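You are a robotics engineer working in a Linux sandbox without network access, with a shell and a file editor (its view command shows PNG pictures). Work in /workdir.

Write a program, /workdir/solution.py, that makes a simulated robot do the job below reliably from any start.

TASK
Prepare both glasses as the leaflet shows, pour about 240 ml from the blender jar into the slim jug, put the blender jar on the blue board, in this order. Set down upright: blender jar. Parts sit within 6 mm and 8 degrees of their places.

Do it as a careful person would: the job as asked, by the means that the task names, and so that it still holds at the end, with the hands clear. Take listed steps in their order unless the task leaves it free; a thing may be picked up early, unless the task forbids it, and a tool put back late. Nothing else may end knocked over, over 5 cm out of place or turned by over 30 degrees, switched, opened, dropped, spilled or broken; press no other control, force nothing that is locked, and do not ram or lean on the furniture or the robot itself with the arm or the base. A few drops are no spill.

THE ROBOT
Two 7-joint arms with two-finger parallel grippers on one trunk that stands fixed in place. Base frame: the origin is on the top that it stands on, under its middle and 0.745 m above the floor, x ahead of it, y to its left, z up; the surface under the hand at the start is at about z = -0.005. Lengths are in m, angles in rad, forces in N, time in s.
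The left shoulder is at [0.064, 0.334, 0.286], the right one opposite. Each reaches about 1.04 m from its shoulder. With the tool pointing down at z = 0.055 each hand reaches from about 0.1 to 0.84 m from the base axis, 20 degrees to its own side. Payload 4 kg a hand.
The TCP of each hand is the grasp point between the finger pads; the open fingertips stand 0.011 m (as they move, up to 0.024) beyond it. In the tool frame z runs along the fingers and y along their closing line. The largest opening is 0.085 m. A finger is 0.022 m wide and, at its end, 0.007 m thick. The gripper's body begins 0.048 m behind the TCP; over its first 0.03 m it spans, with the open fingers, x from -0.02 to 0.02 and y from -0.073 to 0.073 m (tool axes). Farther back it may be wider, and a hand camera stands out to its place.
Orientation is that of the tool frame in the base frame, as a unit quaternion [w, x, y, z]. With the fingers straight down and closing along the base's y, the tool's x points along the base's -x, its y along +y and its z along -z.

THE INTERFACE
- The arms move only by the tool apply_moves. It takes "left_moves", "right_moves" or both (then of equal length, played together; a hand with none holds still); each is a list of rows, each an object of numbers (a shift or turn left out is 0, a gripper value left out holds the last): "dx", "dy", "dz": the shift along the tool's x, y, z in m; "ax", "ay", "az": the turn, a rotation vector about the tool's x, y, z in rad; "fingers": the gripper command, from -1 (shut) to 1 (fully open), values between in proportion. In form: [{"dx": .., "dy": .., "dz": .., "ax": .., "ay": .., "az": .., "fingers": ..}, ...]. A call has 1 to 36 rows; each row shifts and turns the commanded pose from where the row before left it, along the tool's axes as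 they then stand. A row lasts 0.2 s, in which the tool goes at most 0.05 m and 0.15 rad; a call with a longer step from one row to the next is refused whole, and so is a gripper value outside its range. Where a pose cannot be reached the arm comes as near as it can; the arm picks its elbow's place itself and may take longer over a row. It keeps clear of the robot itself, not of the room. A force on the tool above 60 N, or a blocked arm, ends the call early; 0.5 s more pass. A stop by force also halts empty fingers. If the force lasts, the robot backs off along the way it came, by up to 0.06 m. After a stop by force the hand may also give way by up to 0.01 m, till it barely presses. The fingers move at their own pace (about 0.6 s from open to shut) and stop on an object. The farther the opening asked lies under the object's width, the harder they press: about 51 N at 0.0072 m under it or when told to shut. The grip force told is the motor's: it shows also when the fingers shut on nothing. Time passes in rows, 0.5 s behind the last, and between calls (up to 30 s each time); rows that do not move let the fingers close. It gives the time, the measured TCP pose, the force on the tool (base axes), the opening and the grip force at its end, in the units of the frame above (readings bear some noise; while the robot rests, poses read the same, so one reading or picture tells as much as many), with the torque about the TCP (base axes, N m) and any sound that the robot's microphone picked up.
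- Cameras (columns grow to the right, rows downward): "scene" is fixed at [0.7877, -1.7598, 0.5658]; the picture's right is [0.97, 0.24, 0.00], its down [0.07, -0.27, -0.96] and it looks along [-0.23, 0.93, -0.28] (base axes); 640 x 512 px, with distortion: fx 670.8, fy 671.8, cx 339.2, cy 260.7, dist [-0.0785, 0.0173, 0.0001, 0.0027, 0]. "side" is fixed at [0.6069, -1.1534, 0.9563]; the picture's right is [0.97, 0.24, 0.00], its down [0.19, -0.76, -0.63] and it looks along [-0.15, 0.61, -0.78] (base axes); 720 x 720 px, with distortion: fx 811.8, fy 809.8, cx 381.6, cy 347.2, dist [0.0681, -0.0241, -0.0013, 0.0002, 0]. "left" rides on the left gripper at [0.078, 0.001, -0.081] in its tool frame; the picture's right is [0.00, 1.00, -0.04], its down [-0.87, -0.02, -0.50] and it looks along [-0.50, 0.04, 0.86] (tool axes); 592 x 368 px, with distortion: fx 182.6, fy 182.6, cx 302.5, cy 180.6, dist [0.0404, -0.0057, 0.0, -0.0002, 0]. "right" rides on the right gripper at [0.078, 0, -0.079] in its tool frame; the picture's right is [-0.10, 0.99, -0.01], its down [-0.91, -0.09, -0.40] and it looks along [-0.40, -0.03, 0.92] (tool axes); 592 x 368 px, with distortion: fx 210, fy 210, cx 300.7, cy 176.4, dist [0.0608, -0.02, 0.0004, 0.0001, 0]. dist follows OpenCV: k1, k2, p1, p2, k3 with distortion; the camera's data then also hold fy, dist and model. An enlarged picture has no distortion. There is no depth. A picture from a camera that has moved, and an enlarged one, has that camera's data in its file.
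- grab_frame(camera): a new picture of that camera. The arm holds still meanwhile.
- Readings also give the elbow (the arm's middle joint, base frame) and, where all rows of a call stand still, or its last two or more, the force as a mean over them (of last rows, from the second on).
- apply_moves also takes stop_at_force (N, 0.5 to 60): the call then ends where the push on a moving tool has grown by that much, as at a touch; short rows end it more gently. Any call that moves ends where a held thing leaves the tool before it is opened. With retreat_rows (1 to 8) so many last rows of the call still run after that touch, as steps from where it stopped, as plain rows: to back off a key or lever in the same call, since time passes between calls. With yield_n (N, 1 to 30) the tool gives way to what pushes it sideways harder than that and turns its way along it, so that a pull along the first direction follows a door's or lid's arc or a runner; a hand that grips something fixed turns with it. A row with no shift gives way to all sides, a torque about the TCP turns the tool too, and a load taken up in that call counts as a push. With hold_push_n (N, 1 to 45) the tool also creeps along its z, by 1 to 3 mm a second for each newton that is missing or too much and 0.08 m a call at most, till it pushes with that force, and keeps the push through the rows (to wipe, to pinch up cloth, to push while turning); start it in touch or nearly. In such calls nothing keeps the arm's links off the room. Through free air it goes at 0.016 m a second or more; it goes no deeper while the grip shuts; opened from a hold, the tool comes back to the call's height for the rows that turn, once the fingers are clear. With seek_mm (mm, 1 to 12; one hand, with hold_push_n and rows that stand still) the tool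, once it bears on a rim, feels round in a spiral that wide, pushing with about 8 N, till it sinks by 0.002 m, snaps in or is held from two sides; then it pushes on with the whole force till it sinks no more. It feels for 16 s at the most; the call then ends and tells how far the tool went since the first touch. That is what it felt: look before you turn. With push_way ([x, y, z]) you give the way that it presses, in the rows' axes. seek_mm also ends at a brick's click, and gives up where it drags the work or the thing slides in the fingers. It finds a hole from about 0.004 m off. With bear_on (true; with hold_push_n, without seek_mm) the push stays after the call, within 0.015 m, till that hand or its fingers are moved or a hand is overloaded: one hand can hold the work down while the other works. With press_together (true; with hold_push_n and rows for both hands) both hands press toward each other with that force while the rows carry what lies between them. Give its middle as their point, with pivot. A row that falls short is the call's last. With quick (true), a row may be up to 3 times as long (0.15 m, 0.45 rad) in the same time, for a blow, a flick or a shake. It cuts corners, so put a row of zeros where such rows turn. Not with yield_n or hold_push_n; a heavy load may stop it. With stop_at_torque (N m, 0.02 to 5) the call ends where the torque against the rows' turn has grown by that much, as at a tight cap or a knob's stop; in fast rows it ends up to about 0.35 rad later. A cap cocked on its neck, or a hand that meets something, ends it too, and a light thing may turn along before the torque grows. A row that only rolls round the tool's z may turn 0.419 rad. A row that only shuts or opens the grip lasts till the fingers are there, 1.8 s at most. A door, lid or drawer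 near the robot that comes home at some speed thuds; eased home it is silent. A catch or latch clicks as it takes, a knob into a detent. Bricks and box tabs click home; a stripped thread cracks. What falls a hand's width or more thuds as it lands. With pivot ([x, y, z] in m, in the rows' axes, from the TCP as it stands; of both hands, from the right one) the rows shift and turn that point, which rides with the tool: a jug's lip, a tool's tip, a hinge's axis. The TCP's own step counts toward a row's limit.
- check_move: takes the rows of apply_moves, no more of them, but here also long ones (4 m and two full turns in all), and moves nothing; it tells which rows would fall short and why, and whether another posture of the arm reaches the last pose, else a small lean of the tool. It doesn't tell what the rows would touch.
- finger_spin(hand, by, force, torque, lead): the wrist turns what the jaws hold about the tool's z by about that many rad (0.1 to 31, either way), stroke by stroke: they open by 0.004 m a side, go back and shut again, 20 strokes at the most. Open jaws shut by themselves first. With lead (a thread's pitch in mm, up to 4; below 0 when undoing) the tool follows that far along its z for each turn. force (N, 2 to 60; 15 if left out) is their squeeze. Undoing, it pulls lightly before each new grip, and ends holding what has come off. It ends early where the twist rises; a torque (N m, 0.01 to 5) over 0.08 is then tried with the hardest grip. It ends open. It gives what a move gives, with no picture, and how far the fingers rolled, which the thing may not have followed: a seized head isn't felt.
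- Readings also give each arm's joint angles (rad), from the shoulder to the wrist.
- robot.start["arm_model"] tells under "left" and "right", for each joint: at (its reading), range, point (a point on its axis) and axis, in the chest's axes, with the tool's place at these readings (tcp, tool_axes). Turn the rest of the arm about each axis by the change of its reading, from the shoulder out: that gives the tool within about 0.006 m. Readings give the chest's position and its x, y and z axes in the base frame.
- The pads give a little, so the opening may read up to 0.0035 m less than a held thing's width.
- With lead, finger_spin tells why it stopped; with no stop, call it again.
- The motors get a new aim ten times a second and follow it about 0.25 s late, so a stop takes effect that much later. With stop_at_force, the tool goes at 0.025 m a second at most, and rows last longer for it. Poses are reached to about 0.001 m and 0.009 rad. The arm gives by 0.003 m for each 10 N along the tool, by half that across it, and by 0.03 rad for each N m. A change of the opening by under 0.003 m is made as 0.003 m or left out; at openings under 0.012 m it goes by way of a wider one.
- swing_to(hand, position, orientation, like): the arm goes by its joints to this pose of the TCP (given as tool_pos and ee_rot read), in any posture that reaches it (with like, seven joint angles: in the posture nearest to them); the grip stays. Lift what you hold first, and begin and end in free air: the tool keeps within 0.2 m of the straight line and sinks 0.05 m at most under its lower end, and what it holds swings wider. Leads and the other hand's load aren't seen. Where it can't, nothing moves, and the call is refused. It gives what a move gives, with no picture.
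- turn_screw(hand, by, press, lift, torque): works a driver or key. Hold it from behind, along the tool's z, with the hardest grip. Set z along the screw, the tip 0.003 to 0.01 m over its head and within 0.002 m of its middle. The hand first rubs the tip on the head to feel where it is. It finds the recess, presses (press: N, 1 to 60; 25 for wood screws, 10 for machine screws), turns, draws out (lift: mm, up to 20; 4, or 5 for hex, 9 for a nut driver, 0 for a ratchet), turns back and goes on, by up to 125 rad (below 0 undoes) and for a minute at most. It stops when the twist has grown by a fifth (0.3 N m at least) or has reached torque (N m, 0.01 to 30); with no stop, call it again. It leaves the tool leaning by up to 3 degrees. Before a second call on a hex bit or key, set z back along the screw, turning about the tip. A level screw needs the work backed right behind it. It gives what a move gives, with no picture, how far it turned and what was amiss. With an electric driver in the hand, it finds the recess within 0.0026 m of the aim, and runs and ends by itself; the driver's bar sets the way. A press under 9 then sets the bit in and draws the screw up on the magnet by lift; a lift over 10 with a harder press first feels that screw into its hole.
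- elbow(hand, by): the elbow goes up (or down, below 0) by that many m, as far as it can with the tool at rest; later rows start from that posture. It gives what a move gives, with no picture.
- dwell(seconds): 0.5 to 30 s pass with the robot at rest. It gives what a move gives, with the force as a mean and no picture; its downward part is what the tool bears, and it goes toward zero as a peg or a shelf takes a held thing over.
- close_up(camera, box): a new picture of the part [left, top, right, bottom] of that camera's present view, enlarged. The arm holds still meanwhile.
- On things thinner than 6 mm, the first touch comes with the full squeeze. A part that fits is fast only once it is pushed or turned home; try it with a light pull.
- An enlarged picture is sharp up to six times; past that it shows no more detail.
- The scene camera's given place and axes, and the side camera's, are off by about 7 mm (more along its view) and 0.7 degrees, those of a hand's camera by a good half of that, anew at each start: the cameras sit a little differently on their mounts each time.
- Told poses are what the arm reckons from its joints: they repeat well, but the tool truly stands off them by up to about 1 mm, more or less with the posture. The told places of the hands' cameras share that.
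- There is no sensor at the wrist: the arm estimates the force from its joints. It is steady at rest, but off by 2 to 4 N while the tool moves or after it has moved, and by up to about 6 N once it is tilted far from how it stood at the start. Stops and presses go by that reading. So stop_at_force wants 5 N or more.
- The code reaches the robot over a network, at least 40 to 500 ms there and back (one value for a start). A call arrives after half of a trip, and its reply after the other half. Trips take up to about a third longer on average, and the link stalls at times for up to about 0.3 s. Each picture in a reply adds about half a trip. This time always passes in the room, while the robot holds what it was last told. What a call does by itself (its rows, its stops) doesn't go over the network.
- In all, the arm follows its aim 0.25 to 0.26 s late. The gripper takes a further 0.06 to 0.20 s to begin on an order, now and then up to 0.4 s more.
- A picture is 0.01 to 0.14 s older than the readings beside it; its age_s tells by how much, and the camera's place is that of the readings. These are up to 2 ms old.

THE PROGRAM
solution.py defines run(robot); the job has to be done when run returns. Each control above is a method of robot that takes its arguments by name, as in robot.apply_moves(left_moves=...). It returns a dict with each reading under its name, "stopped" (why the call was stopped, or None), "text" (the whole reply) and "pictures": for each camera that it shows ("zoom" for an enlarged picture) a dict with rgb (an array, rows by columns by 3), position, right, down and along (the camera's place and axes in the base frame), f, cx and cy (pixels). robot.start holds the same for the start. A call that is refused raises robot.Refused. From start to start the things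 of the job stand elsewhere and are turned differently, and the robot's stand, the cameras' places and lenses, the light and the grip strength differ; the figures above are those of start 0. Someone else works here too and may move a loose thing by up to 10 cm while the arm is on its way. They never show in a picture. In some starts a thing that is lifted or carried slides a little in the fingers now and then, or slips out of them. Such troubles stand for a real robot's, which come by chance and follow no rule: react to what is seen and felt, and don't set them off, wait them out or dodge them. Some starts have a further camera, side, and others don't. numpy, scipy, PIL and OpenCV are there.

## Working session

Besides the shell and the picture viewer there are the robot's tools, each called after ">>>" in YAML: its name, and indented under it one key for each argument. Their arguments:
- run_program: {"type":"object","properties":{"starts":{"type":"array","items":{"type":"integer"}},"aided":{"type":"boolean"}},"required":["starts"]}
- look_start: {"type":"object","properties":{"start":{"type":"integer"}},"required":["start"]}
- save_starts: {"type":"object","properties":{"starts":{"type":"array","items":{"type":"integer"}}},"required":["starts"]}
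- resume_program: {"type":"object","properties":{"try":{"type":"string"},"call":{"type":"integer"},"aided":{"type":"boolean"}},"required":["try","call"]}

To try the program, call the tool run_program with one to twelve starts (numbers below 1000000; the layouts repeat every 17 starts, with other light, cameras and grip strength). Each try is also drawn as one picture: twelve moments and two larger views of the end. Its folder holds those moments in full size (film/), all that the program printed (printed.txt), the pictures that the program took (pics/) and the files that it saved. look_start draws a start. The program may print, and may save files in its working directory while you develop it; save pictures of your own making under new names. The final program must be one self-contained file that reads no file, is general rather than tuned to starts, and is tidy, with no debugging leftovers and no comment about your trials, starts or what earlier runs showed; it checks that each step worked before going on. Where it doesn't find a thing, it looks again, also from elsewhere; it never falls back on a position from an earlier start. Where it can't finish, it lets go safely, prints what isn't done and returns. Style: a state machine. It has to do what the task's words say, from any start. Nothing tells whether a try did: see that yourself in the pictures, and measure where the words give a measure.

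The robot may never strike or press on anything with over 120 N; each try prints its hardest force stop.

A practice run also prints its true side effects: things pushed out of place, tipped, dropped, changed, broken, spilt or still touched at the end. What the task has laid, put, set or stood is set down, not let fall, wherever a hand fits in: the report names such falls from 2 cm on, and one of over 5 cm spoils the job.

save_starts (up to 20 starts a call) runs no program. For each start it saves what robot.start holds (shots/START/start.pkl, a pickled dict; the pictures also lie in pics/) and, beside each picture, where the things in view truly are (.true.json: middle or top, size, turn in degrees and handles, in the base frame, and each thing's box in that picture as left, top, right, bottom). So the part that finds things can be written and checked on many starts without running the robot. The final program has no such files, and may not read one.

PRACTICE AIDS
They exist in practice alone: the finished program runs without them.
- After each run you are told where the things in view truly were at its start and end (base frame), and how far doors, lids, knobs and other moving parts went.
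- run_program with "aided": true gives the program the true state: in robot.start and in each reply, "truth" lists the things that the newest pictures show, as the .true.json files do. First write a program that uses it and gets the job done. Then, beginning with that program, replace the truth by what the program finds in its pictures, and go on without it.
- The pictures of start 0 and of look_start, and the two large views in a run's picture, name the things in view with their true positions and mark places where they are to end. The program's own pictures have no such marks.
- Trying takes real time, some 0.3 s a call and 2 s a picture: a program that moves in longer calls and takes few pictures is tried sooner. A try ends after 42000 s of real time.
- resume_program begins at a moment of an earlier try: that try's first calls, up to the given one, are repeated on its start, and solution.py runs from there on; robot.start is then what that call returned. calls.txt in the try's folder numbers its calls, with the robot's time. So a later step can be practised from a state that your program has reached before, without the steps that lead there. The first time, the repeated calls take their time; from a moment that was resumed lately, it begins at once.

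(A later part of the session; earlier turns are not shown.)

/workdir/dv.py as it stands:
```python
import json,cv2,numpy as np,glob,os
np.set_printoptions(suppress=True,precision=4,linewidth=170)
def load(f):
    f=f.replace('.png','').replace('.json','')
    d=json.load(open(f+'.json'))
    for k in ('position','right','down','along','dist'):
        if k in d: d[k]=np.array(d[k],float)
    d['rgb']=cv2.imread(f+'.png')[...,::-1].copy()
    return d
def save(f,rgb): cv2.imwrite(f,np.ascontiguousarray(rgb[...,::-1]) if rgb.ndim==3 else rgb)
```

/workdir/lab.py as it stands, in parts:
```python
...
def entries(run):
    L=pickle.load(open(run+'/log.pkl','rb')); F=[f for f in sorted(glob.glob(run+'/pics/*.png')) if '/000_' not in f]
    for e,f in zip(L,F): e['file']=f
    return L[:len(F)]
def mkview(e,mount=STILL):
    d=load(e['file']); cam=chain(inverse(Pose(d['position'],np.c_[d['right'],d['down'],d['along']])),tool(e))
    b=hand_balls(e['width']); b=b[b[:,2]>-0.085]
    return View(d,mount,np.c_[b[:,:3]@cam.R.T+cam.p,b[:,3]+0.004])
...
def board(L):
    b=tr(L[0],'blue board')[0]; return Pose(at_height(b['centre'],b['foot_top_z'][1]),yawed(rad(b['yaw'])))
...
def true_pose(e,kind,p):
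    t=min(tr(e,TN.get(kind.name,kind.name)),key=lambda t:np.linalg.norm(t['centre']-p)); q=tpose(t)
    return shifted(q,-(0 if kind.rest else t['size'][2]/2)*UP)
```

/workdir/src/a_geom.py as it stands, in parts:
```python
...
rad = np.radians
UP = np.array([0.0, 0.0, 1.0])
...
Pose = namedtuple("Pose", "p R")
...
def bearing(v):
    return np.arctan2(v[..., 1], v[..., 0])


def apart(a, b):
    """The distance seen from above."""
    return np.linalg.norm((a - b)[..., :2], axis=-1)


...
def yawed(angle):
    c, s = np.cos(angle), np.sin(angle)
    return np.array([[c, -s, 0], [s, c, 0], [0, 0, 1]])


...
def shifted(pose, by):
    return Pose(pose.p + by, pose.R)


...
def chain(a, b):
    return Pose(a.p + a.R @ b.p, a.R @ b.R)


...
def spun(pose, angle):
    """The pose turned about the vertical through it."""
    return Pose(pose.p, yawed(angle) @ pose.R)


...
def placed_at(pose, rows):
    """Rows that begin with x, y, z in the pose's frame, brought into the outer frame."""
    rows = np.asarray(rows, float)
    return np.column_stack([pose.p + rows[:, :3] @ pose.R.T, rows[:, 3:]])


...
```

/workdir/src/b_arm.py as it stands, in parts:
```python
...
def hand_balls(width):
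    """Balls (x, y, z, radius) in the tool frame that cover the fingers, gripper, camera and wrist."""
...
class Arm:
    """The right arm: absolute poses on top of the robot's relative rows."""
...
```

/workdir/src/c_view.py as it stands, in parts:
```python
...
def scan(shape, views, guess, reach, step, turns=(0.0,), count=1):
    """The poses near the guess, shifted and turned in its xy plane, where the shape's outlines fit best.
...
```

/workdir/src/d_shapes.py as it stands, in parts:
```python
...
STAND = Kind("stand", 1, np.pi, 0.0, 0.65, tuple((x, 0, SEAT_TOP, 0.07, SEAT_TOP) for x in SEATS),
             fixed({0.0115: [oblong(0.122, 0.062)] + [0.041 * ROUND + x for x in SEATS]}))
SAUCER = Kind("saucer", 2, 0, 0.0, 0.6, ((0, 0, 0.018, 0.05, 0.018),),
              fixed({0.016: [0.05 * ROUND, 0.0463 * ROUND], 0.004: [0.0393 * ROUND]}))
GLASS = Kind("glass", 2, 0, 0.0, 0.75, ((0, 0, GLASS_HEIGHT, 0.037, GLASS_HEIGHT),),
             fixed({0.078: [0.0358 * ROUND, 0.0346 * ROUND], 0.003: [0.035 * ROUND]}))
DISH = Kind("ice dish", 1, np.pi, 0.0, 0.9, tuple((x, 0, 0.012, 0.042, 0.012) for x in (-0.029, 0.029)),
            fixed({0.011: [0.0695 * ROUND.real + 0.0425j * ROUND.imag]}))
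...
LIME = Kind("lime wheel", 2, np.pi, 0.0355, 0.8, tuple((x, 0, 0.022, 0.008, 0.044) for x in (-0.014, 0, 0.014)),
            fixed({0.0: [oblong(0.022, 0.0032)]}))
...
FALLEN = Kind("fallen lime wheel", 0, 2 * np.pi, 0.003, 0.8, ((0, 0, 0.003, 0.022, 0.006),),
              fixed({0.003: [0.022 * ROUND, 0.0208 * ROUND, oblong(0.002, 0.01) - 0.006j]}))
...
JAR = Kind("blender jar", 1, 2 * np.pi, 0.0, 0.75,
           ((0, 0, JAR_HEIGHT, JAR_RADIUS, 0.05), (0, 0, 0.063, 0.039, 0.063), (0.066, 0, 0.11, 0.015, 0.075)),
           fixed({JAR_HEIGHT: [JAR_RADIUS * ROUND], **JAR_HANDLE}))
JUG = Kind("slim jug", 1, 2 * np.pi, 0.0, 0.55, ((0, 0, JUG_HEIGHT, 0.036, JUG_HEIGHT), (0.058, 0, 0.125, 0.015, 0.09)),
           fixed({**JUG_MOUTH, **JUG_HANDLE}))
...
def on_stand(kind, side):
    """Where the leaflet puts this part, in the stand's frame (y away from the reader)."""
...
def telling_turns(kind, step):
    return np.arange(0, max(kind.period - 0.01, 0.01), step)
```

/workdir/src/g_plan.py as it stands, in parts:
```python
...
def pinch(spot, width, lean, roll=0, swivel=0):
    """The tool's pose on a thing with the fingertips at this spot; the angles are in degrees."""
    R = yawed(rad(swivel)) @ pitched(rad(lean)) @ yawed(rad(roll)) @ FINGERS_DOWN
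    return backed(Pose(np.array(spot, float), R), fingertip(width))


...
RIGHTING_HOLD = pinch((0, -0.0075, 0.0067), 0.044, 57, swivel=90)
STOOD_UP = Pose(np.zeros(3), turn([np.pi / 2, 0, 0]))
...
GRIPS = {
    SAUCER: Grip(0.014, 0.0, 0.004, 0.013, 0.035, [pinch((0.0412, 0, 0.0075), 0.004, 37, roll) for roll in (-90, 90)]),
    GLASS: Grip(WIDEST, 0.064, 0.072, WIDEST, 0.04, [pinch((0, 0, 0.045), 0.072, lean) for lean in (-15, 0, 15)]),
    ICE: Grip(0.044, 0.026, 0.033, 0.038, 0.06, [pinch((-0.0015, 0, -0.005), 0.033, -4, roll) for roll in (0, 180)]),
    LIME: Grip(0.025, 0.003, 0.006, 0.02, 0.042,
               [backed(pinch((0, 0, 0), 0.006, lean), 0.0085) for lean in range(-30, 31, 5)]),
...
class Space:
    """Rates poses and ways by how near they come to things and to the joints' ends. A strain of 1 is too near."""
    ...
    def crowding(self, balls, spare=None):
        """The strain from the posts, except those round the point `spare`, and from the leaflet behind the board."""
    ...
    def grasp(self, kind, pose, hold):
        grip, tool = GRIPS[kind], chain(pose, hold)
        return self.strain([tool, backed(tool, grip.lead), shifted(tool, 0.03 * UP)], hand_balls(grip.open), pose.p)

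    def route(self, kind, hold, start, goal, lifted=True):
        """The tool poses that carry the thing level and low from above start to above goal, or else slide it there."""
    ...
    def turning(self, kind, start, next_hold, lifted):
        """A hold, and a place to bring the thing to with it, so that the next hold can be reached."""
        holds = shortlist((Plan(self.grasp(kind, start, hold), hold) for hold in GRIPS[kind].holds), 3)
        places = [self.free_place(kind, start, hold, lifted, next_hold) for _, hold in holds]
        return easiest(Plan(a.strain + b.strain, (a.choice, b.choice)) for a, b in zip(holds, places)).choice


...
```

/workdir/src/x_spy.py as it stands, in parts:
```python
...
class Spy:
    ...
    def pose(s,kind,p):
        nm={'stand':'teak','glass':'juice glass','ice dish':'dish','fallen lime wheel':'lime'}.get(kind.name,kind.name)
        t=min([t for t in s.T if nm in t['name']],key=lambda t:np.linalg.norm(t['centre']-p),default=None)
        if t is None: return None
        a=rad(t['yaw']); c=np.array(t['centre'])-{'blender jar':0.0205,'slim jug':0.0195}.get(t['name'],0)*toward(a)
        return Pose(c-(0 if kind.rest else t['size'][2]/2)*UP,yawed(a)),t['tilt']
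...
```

>>> resume_program:
  try: "029_start103"
  call: 216
  aided: true

```text
start 103: the program ran to its end; ended at 1340 s after 300 calls; force stops 0; side effects: none; picture: runs/032_start103/film.png
truly, at the start (base frame, m): teak glass stand middle [0.483, -0.57, 0.01], turned -54.0 degrees; steel glass saucer middle [0.313, -0.577, 0.011], turned 139.0 degrees; juice glass middle [0.387, -0.373, 0.041], turned -11.0 degrees; big ice cube middle [0.445, -0.728, 0.021], turned 89.0 degrees; lime wheel middle [0.248, -0.37, 0.038], turned -138.0 degrees; steel glass saucer middle [0.212, -0.485, 0.011], turned 163.0 degrees; juice glass middle [0.579, -0.767, 0.041], turned 159.0 degrees; big ice cube middle [0.389, -0.723, 0.021], turned -156.0 degrees; lime wheel middle [0.292, -0.331, 0.038], turned -138.0 degrees; blender jar middle [0.685, -0.66, 0.059], turned 82.0 degrees; slim jug middle [0.59, -0.529, 0.07], turned 148.0 degrees; blue board middle [0.452, -0.577, -0.004], turned -48.0 degrees; basket middle [0.443, 0.07, 0.005], turned 131.0 degrees; napkin middle [0.284, -0.069, 0.005], its own corners [[0.299, -0.122, -0.009], [0.209, -0.076, 0.013], [0.227, -0.078, 0.004], [0.377, -0.075, -0.009]], 29% lying open
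truly, at the end (base frame, m): teak glass stand middle [0.483, -0.57, 0.01], turned -54.0 degrees; steel glass saucer middle [0.519, -0.618, 0.023], turned 103.0 degrees; juice glass middle [0.446, -0.516, 0.057], turned -24.0 degrees; big ice cube middle [0.519, -0.618, 0.037], turned -54.0 degrees; lime wheel middle [0.316, -0.533, 0.005], turned 98.0 degrees; steel glass saucer middle [0.447, -0.519, 0.023], turned 143.0 degrees; juice glass middle [0.519, -0.618, 0.057], turned -152.0 degrees; big ice cube middle [0.446, -0.517, 0.037], turned -51.0 degrees; lime wheel middle [0.442, -0.482, 0.092], turned 112.0 degrees; blender jar middle [0.685, -0.66, 0.059], turned 82.0 degrees; slim jug middle [0.59, -0.529, 0.07], turned 148.0 degrees; blue board middle [0.453, -0.577, -0.004], turned -48.0 degrees; oval ice dish middle [0.417, -0.73, 0.008], turned -175.0 degrees; small steel cup middle [0.27, -0.35, 0.022], turned -48.0 degrees; juice leaflet middle [0.691, -0.344, 0.123], turned -47.0 degrees; napkin middle [0.284, -0.069, 0.005], its own corners [[0.299, -0.122, -0.009], [0.209, -0.076, 0.013], [0.227, -0.078, 0.004], [0.377, -0.075, -0.009]], 29% lying open
truly, parts that move: yellow sweet box right front ear turns from 90 (shut) to 0 (open) degrees: -0 at the start, -0 to -0 on the way, -0 at the end; yellow sweet box right side turns from 90 (shut) to 0 (open) degrees: 0 at the start, 0 to 0 on the way, 0 at the end
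```

```bash
cd /workdir && cut -c1-330 runs/032_start103/printed.txt | head -80
```

```text
SURVEY 1 t546 lime wheel0
   20 z0 -0.0000 by -0.0070 [0.002]
   20 survey stand:1 blender jar:2 ice dish:4 slim jug:3 lime wheel:5 lime wheel:16 saucer:1 ice cube:1 glass:3 saucer:2 ice cube:2 glass:1
   20 z0 0.0015 by 0.0015 [0.002]
   22 fit stand 0.84 [0.3 1. ] -1 true[ 1.  -0.8  0.5] y-0 t0
   24 fit glass 1.32 [-1.   0.8] -0 true[ 0.8 -0.1  0. ] y0 t0
FETCH 24 t605 lime wheel0
   26 fit lime wheel 1.69 [1.7 3.6] -89 true[ 0.1 -1.1  1. ] y-0 t0
   26 strain 0.46
   28 fit lime wheel 1.49 [-0.   1.5] -1 true[-0.1 -0.4  1. ] y1 t0
   30 grasp b-30 s0 f0 w 0.0059 44.7 F [ 0.2 -0.6  1.3] true[-0.2 -0.1  1. ] y-0 t0 j3 -0.9
PLACE 30 t622 lime wheel0
   32 carry b-30 s0 f0 w 0.0059 44.4 F [ 1.5  1.1 -3.1] true[-1.3 -0.2  0.8] y-0 t0 j3 -0.6
   34 slot_in b-30 s0 f0 w 0.0059 44.8 F [ 1.9  0.8 -1.9] true[-1.1 -0.1  0.4] y-0 t0 j3 -0.6
[{'name': 'lime wheel', 'centre': [0.359, -0.444, 0.005], 'size': [0.044, 0.006, 0.044], 'yaw': -62.0, 'tilt': 90, 'foot_top_z': [0.002, 0.009]}, {'name': 'lime wheel', 'centre': [0.443, -0.482, 0.092], 'size': [0.044, 0.006, 0.044], 'yaw': 96.0, 'tilt': 0, 'foot_top_z': [0.069, 0.115]}]
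[([0.359, -0.444, 0.005], 90), ([0.443, -0.482, 0.092], 0)]
   39 fit glass 1.18 [-2.3  1.4] -0 true[ 0.7 -1.   0. ] y0 t0
   39 fit lime wheel 1.26 [ 0.6 -0.2] 0 true[-1.6  0.1  0. ] y-0 t0
   43 fit glass 1.31 [-1.4  0.6] -0 true[ 0.4 -0.6  0. ] y-0 t0
FETCH 43 t659 lime wheel1
   45 fit lime wheel 0.57 [-18.1  -6.5] 81 true[  4.4  -1.4 -32. ] y86 t90
   61 survey stand:2 blender jar:2 ice dish:3 slim jug:2 lime wheel:30 saucer:2 ice cube:2 lime wheel:3 glass:2 saucer:2 ice cube:2 glass:2
   63 fit lime wheel 0.61 [-21.9 -18.9] -36 true[-1.   1.1 55. ] y0 t0
   65 fit lime wheel 0.58 [-17.6  -6.4] 81 true[  4.4  -1.  -32. ] y86 t90
   67 fit lime wheel 0.43 [ 16.5 -20.1] -35 true[-5.   4.2 55. ] y-1 t0
   83 survey stand:2 blender jar:2 ice dish:5 slim jug:1 lime wheel:28 saucer:1 ice cube:1 lime wheel:4 glass:2 saucer:3 ice cube:2 glass:1
   85 fit lime wheel 0.60 [-14.3 -21. ] -35 true[-6.5  1.6 55. ] y-1 t0
   87 fit lime wheel 0.57 [-18.2  -2.8] 80 true[  5.4  -1.3 -32. ] y86 t90
   89 fit lime wheel 0.00 [-20.4 -21.2] 7 true[-425.7  394.1   55. ] y-43 t0
fetch: no lime wheel is found
RECOVER 89 t782 lime wheel1
   107 survey stand:2 blender jar:2 ice dish:3 slim jug:1 lime wheel:17 saucer:2 ice cube:2 lime wheel:3 glass:2 saucer:2 ice cube:2 glass:2
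   111 fit glass 1.29 [-0.7 -1.3] -0 true[ 0.6 -0.6  0. ] y-0 t0
FETCH 111 t839 lime wheel1
   113 fit fallen lime wheel 1.30 [ 1.5 -7. ] -13 true[ 2.6 -0.8  0.5] y-0 t90
TAKE_FALLEN 113
   116 fit fallen lime wheel 1.27 [1.7 0.7] -0 true[ 0.9 -1.5  0.5] y-0 t90
   118 grasp b0 s15 f0 w 0.0436 20.9 F [1.7 0.6 0. ] true[ 1.7 -1.   0.4] y-1 t90 j3 -0.1
[{'name': 'lime wheel', 'centre': [0.359, -0.443, 0.005], 'size': [0.044, 0.006, 0.044], 'yaw': -62.0, 'tilt': 90, 'foot_top_z': [0.002, 0.009]}, {'name': 'lime wheel', 'centre': [0.443, -0.482, 0.092], 'size': [0.044, 0.006, 0.044], 'yaw': 96.0, 'tilt': 0, 'foot_top_z': [0.069, 0.115]}]
   120 carry b0 s15 f0 w 0.0436 21.2 F [0.3 0.8 0.1] true[-0.3 -1.7  0.4] y-1 t90 j3 0.8
   121 short 3.1
   121 lower b0 s15 f0 w 0.0436 21.0 F [0.9 0.2 1.9] true[-0.6 -1.8  0.4] y-1 t90 j3 0.7
[([0.315, -0.532, 0.005], 90), ([0.442, -0.482, 0.092], 0)]
FETCH 123 t883 lime wheel1
   127 fit fallen lime wheel 1.25 [1.8 0.2] -1 true[-2.3 -2.2  0.5] y0 t90
TAKE_FALLEN 127
   129 fit fallen lime wheel 1.22 [-0.  -0.5] -1 true[-2.3 -1.7  0.5] y1 t90
   131 grasp b0 s-60 f0 w 0.0412 17.0 F [ 0.5 -0.3  3.2] true[-1.2 -2.   1.5] y-1 t90 j3 -0.1
[{'name': 'lime wheel', 'centre': [0.315, -0.531, 0.007], 'size': [0.044, 0.006, 0.044], 'yaw': 98.0, 'tilt': 90, 'foot_top_z': [0.002, 0.012]}, {'name': 'lime wheel', 'centre': [0.442, -0.482, 0.092], 'size': [0.044, 0.006, 0.044], 'yaw': 112.0, 'tilt': 0, 'foot_top_z': [0.069, 0.115]}]
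!!STOP 132 908.7 stopped in row 3 (right hand): the held thing left the tool; the commanded pose is now the measured one
take_fallen: stopped in row 3 (right hand): the held thing left the tool; the commanded pose is now the measured one
RECOVER 132 t909 lime wheel1
recover: the fallen lime wheel has slipped out
RECOVER 134 t914 lime wheel1
[([0.316, -0.533, 0.005], 90), ([0.442, -0.482, 0.092], 0)]
   154 survey stand:2 blender jar:2 ice dish:4 slim jug:1 lime wheel:33 saucer:1 ice cube:1 lime wheel:3 glass:3 saucer:2 ice cube:2 glass:1
   158 fit glass 1.29 [-0.6 -0.6] -0 true[ 0.4 -0.6  0. ] y-0 t0
FETCH 158 t975 lime wheel1
   162 fit fallen lime wheel 0.30 [ -5.8 -19.7] -79 true[33.7  0.9 87.5] y-120 t0
   164 fit fallen lime wheel 0.28 [-12.2  -1.3] 15 true[-454.4  349.1   12.5] y131 t90
   166 fit lime wheel 0.19 [-13. -18.] 73 true[ -8.6 -21.9  55. ] y88 t0
   168 fit lime wheel 0.00 [-20.3 -21.3] 8 true[-463.8  273.4  -32. ] y-41 t90
   170 fit lime wheel 0.00 [-20.6 -21.1] 8 true[-444.   238.3  -32. ] y-41 t90
   186 survey stand:2 blender jar:2 ice dish:3 slim jug:1 lime wheel:43 saucer:1 ice cube:1 lime wheel:2 glass:3 saucer:2 ice cube:2 glass:1
   188 fit lime wheel 0.27 [ 14.3 -16.6] -18 true[-21.7   4.4  55. ] y-2 t0
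   190 fit lime wheel 0.00 [-20.7 -20.9] 7 true[-483.1  232.5  -32. ] y-41 t90
   192 fit lime wheel 0.00 [-20.7 -20.9] 7 true[-520.3  271.7  -32. ] y-41 t90
   208 survey stand:2 blender jar:2 ice dish:3 slim jug:1 lime wheel:37 saucer:1 ice cube:1 lime wheel:3 glass:3 saucer:2 ice cube:2 glass:1
   212 fit lime wheel 0.41 [ 16.7 -17.2] -18 true[-12.5   4.   55. ] y-1 t0
   214 fit lime wheel 0.00 [-20.4 -21.1] 7 true[-480.2  254.8  -32. ] y-41 t90
   216 fit lime wheel 0.00 [-20.5 -21.1] 7 true[-452.3  220.9  -32. ] y-41 t90
fetch: no lime wheel is found
RECOVER 216 t1131 lime wheel1
   234 survey stand:2 blender jar:2 ice dish:5 slim jug:1 lime wheel:28 saucer:1 ice cube:1 lime wheel:3 glass:3 saucer:2 ice cube:2 glass:1
   238 fit glass 1.30 [-0.2 -0.6] 0 true[ 0.2 -0.6  0. ] y0 t0
FETCH 238 t1187 lime wheel1
   242 fit fallen lime wheel 0.35 [ -3.9 -19.5] -64 true[ 15.3 -21.8  87.5] y-136 t0
   244 fit fallen lime wheel 0.28 [ 15.8 -15.5] -86 true[35.8  5.2 87.5] y-113 t0
   246 fit lime wheel 0.53 [-17.6 -21.2] -18 true[-12.2   2.   55. ] y-2 t0
   248 fit lime wheel 0.00 [-20.5 -21.1] 8 true[ 48.8 -26.3  55. ] y-27 t0
```

```bash
cd /workdir && cat > t34.py <<'EOF'
from lab import *
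np.set_printoptions(suppress=True,precision=2,linewidth=200)
class R: start=pickle.load(open('shots/1/start.pkl','rb'))
arm=Arm(R)
L=entries('runs/032_start103'); e=[e for e in L if e['n']==113][0]; bd=board([e])
st=true_pose(e,STAND,bd.p)
things=[(STAND,st)]+[(k,true_pose(e,k,bd.p)) for k in (JAR,JUG,DISH)]+[(k,chain(st,on_stand(k,i))) for k in (SAUCER,GLASS) for i in (0,1)]+[(LIME,chain(st,on_stand(LIME,0)))]
sp=Space(arm,bd,things)
if __name__=='__main__':
  for lean in (57,50):
    H=pinch((0,-0.0075,0.0067),0.044,lean,swivel=90)
    print('lean',lean)
    for y in np.arange(0.125,-0.13,-0.05):
        row=[]
        for x in np.arange(-0.275,0.28,0.05):
            p=bd.p+bd.R@[x,y,0.003]
            s=[sp.grasp(FALLEN,Pose(p,bd.R@yawed(a)),H) for a in rad(np.arange(0,360,20))]
            row.append('%5.2f/%3d'%(min(min(s),99),np.argmin(s)*20))
        print(*row)
    for i in (0,1):
        sp2=Space(arm,bd,things[:-1] if i==0 else things)
        print('goal',i,[round(sp2.grasp(FALLEN,chain(spun(chain(st,on_stand(LIME,i)),a),STOOD_UP),H),2) for a in (0,np.pi)])
  lime=Pose(np.array([0.359,-0.444,0.005]),yawed(rad(-62))); print('lime at',(lime.p-bd.p)@bd.R)
  print([round(sp.grasp(FALLEN,lime,h),2) for h in GRIPS[FALLEN].holds])
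  t=time.time(); h,pl=sp.turning(FALLEN,lime,RIGHTING_HOLD,True); print((pl.p-bd.p)@bd.R,np.degrees(bearing(pl.R[:,0])),sp.grasp(FALLEN,pl,RIGHTING_HOLD),sp.grasp(FALLEN,pl,h),sp.route(FALLEN,h,lime,pl).strain,time.time()-t)
  for p in sp.route(FALLEN,h,lime,pl).choice: print(p.p,round(sp.crowding(placed_at(p,hand_balls(0.044))),2),end=';')
  print()
  # survey scan
  S=[e for e in L if e['kw']=={'camera':'right'}][1:]
  for k in range(0,len(S),8):
    V=[mkview(e,Pose(*L[-1]['mount'])) for e in S[k:k+8]]; t=time.time()
    tp=[t_ for t_ in S[k+7]['truth'] if 'lime' in t_['name'] and t_['tilt']>45][0]['centre']
    for z in (0.003,-0.009):
      M=scan(FALLEN.shape,V,shifted(bd,z*UP),0.42,0.002,telling_turns(FALLEN,rad(15)),4)
      print([(round(float(m.score),2),int(apart(m.pose.p,np.array(tp))*1000)) for m in M],end=' ')
    print(round(time.time()-t,1))
EOF
python t34.py | sed 's/np.float64//g'; grep -n "" runs/032_start103/calls.txt | sed -n '330,345p' | tr '\n' ';'; python -c "
import numpy as np
np.set_printoptions(suppress=True,precision=1,linewidth=200)
m=np.load('runs/032_start103/miss.npy'); print(m[:,1:].std(0),m[:,1:].mean(0),np.abs(m[:,1:]).max(0)); print(m[(m[:,0]>105)&(m[:,0]<135)])"
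```

```text
lean 57
 1.29/200  4.13/ 80  2.36/180  3.47/ 80  9.21/ 80 18.61/ 80 20.53/ 80 31.77/ 80 99.00/200 99.00/160  0.89/180 99.00/140
 1.82/ 80  1.18/ 80  1.78/ 80  5.56/ 80 21.19/ 60 99.00/160 99.00/ 60 99.00/160 89.00/220 52.33/180  0.06/180 99.00/180
 2.31/ 80  1.22/180  2.78/ 60  8.80/ 60  1.42/200  6.91/180 99.00/180  0.71/200 60.54/220  6.24/180  0.10/180  0.31/160
 1.52/180  1.62/ 60  1.54/ 60  1.99/160  4.07/180  1.80/200  8.79/160  1.27/180  2.12/200  0.94/180  0.10/160  0.06/160
 2.46/160  1.54/160  1.90/160  1.34/220  0.89/200  0.56/200  1.10/180  3.90/200  0.36/180  1.35/160  0.11/160  0.04/160
 2.91/ 40  2.60/ 40  1.86/ 40  1.11/ 40  0.80/200  0.65/200  3.99/220  0.13/180  2.39/140  4.03/140  0.05/160  0.05/160
goal 0 [(0.4), (6.82)]
goal 1 [(0.04), (64.29)]
lean 50
 1.81/200  2.05/280  3.69/180  6.20/ 80 11.25/ 80 17.49/ 80 19.04/ 80 54.13/ 80 99.00/180 99.00/160  1.03/180 99.00/200
 2.20/ 80  1.56/ 80  2.98/180  5.97/ 60 19.23/ 60 99.00/ 60 99.00/ 60 99.00/ 80 81.07/220 58.48/180  0.04/180 99.00/180
 3.12/260  1.72/180  3.93/200 10.14/120  1.22/200  6.38/180 99.00/180  0.21/200 45.09/220  5.17/180  0.08/180  0.29/160
 2.22/ 60  2.40/ 60  1.81/220  2.96/160  3.60/180  1.47/200  7.27/160  0.52/180  2.03/200  0.83/180  0.05/160  0.02/160
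 2.54/ 40  2.31/ 40  1.94/220  1.21/220  0.75/200  0.39/200  0.77/200  3.67/200  0.22/180  0.90/160  0.05/160  0.02/160
 3.02/160  3.24/220  2.13/220  1.23/200  0.69/200  0.47/200  2.09/220  0.10/180  1.59/140  3.55/140  0.03/160  0.04/160
goal 0 [(0.58), (27.33)]
goal 1 [(0.08), (29.19)]
lime at [-0.16  0.02  0.  ]
[(2.11), (1.94), (1.21), (0.89), (0.84), (0.89), (2.08), (4.66), (0.96), (2.11), (1.94), (1.21), (0.96), (1.75), (4.12), (31.9), (36.59), (3.69)]
[-0.18  0.03  0.  ] 20.0 1.1521739654663599 0.9794747799030699 0.48207784634675055 3.7070703506469727
[ 0.36 -0.44  0.07] 0.0;[ 0.36 -0.44  0.08] 0.01;[ 0.36 -0.44  0.09] 0.02;[ 0.36 -0.44  0.09] 0.02;[ 0.36 -0.44  0.09] 0.03;[ 0.36 -0.44  0.09] 0.02;[ 0.36 -0.44  0.09] 0.01;[ 0.36 -0.44  0.09] 0.0;[ 0.36 -0.44  0.09] 0.0;[ 0.36 -0.44  0.09] 0.0;[ 0.36 -0.44  0.09] 0.0;[ 0.36 -0.44  0.09] 0.0;[ 0.36 -0.44  0.09] 0.0;[ 0.36 -0.44  0.09] 0.0;[ 0.36 -0.43  0.09] 0.0;[ 0.36 -0.43  0.09] 0.0;[ 0.36 -0.43  0.09] 0.01;[ 0.36 -0.43  0.09] 0.01;[ 0.35 -0.43  0.09] 0.01;[ 0.35 -0.43  0.08] 0.01;[ 0.35 -0.43  0.07] 0.0;
[(1.29, 2), (0.44, 570), (0.44, 565), (0.43, 267)] [(0.59, 8), (0.49, 580), (0.43, 268), (0.37, 571)] 0.9
[(1.54, 2), (0.55, 569), (0.52, 231), (0.46, 266)] [(0.84, 4), (0.58, 580), (0.46, 241), (0.43, 265)] 0.9
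[(1.55, 2), (0.55, 248), (0.53, 269), (0.43, 293)] [(0.8, 4), (0.51, 580), (0.47, 270), (0.4, 619)] 0.9
[(1.54, 2), (0.47, 569), (0.43, 129), (0.42, 268)] [(0.83, 4), (0.6, 580), (0.45, 285), (0.41, 591)] 0.9
[(1.54, 3), (0.47, 285), (0.46, 329), (0.44, 219)] [(0.83, 5), (0.51, 567), (0.44, 191), (0.43, 339)] 0.9
[(1.52, 2), (0.57, 558), (0.52, 230), (0.44, 287)] [(0.8, 10), (0.65, 568), (0.42, 231), (0.41, 288)] 0.9
[(1.57, 2), (0.52, 557), (0.5, 329), (0.48, 469)] [(0.84, 8), (0.6, 567), (0.44, 585), (0.43, 338)] 0.9
[(1.55, 2), (0.55, 233), (0.45, 290), (0.41, 199)] [(0.81, 9), (0.49, 298), (0.41, 568), (0.4, 192)] 0.9
[(1.54, 2), (0.45, 288), (0.44, 557), (0.43, 74)] [(0.8, 9), (0.59, 567), (0.43, 472), (0.42, 586)] 0.9
[(1.59, 2), (0.58, 556), (0.49, 329), (0.42, 199)] [(0.85, 8), (0.67, 567), (0.48, 338), (0.46, 190)] 0.9
330:330 839.5 s close_up;331:331 846.0 s apply_moves;332:332 846.3 s close_up;333:333 858.3 s apply_moves;334:334 860.0 s apply_moves;335:335 860.3 s close_up;336:336 863.6 s apply_moves;337:337 865.1 s apply_moves;338:338 867.2 s apply_moves;339:339 874.1 s apply_moves;340:340 879.6 s apply_moves;341:341 880.9 s apply_moves;342:342 882.7 s apply_moves;343:343 887.2 s apply_moves;344:344 892.6 s swing_to;345:345 894.0 s apply_moves;[0.4 0.4 0.4 0.1 0.2 0.1] [-0. -0. -0.  0.  0.  0.] [1.6 1.4 2.6 0.4 0.5 0.3]
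[[106.    0.2   0.1   0.5   0.   -0.3  -0. ]
 [108.    0.2   0.3  -0.5   0.2   0.3  -0.2]
 [112.    0.3   0.4   0.1  -0.    0.2  -0. ]
 [115.    0.1  -0.2   0.1   0.2  -0.2   0.2]
 [124.    0.5  -0.4  -0.3  -0.    0.2   0.1]
 [128.   -0.2  -0.3   0.2   0.    0.3  -0. ]]
```

```bash
cd /workdir && wc -l src/*.py && cat build.sh
```

```text
   113 src/a_geom.py
   179 src/b_arm.py
   154 src/c_view.py
    84 src/d_shapes.py
    84 src/e_find.py
    97 src/f_juice.py
   137 src/g_plan.py
   148 src/h_bench.py
   408 src/i_job.py
     4 src/j_run.py
    94 src/x_collect.py
    38 src/x_ice.py
    82 src/x_spy.py
    14 src/y_again.py
     6 src/y_dry.py
    22 src/y_hold.py
     8 src/y_jar.py
    10 src/y_lime.py
    15 src/y_peek.py
     8 src/y_pour.py
    12 src/y_pour2.py
     8 src/y_resume.py
     4 src/y_rock.py
    20 src/y_same.py
    15 src/y_short.py
  1764 total
#!/bin/sh
# build.sh [dev files...]
cd /workdir; cat src/[a-w]_*.py "$@" > solution.py; python -m py_compile solution.py
```

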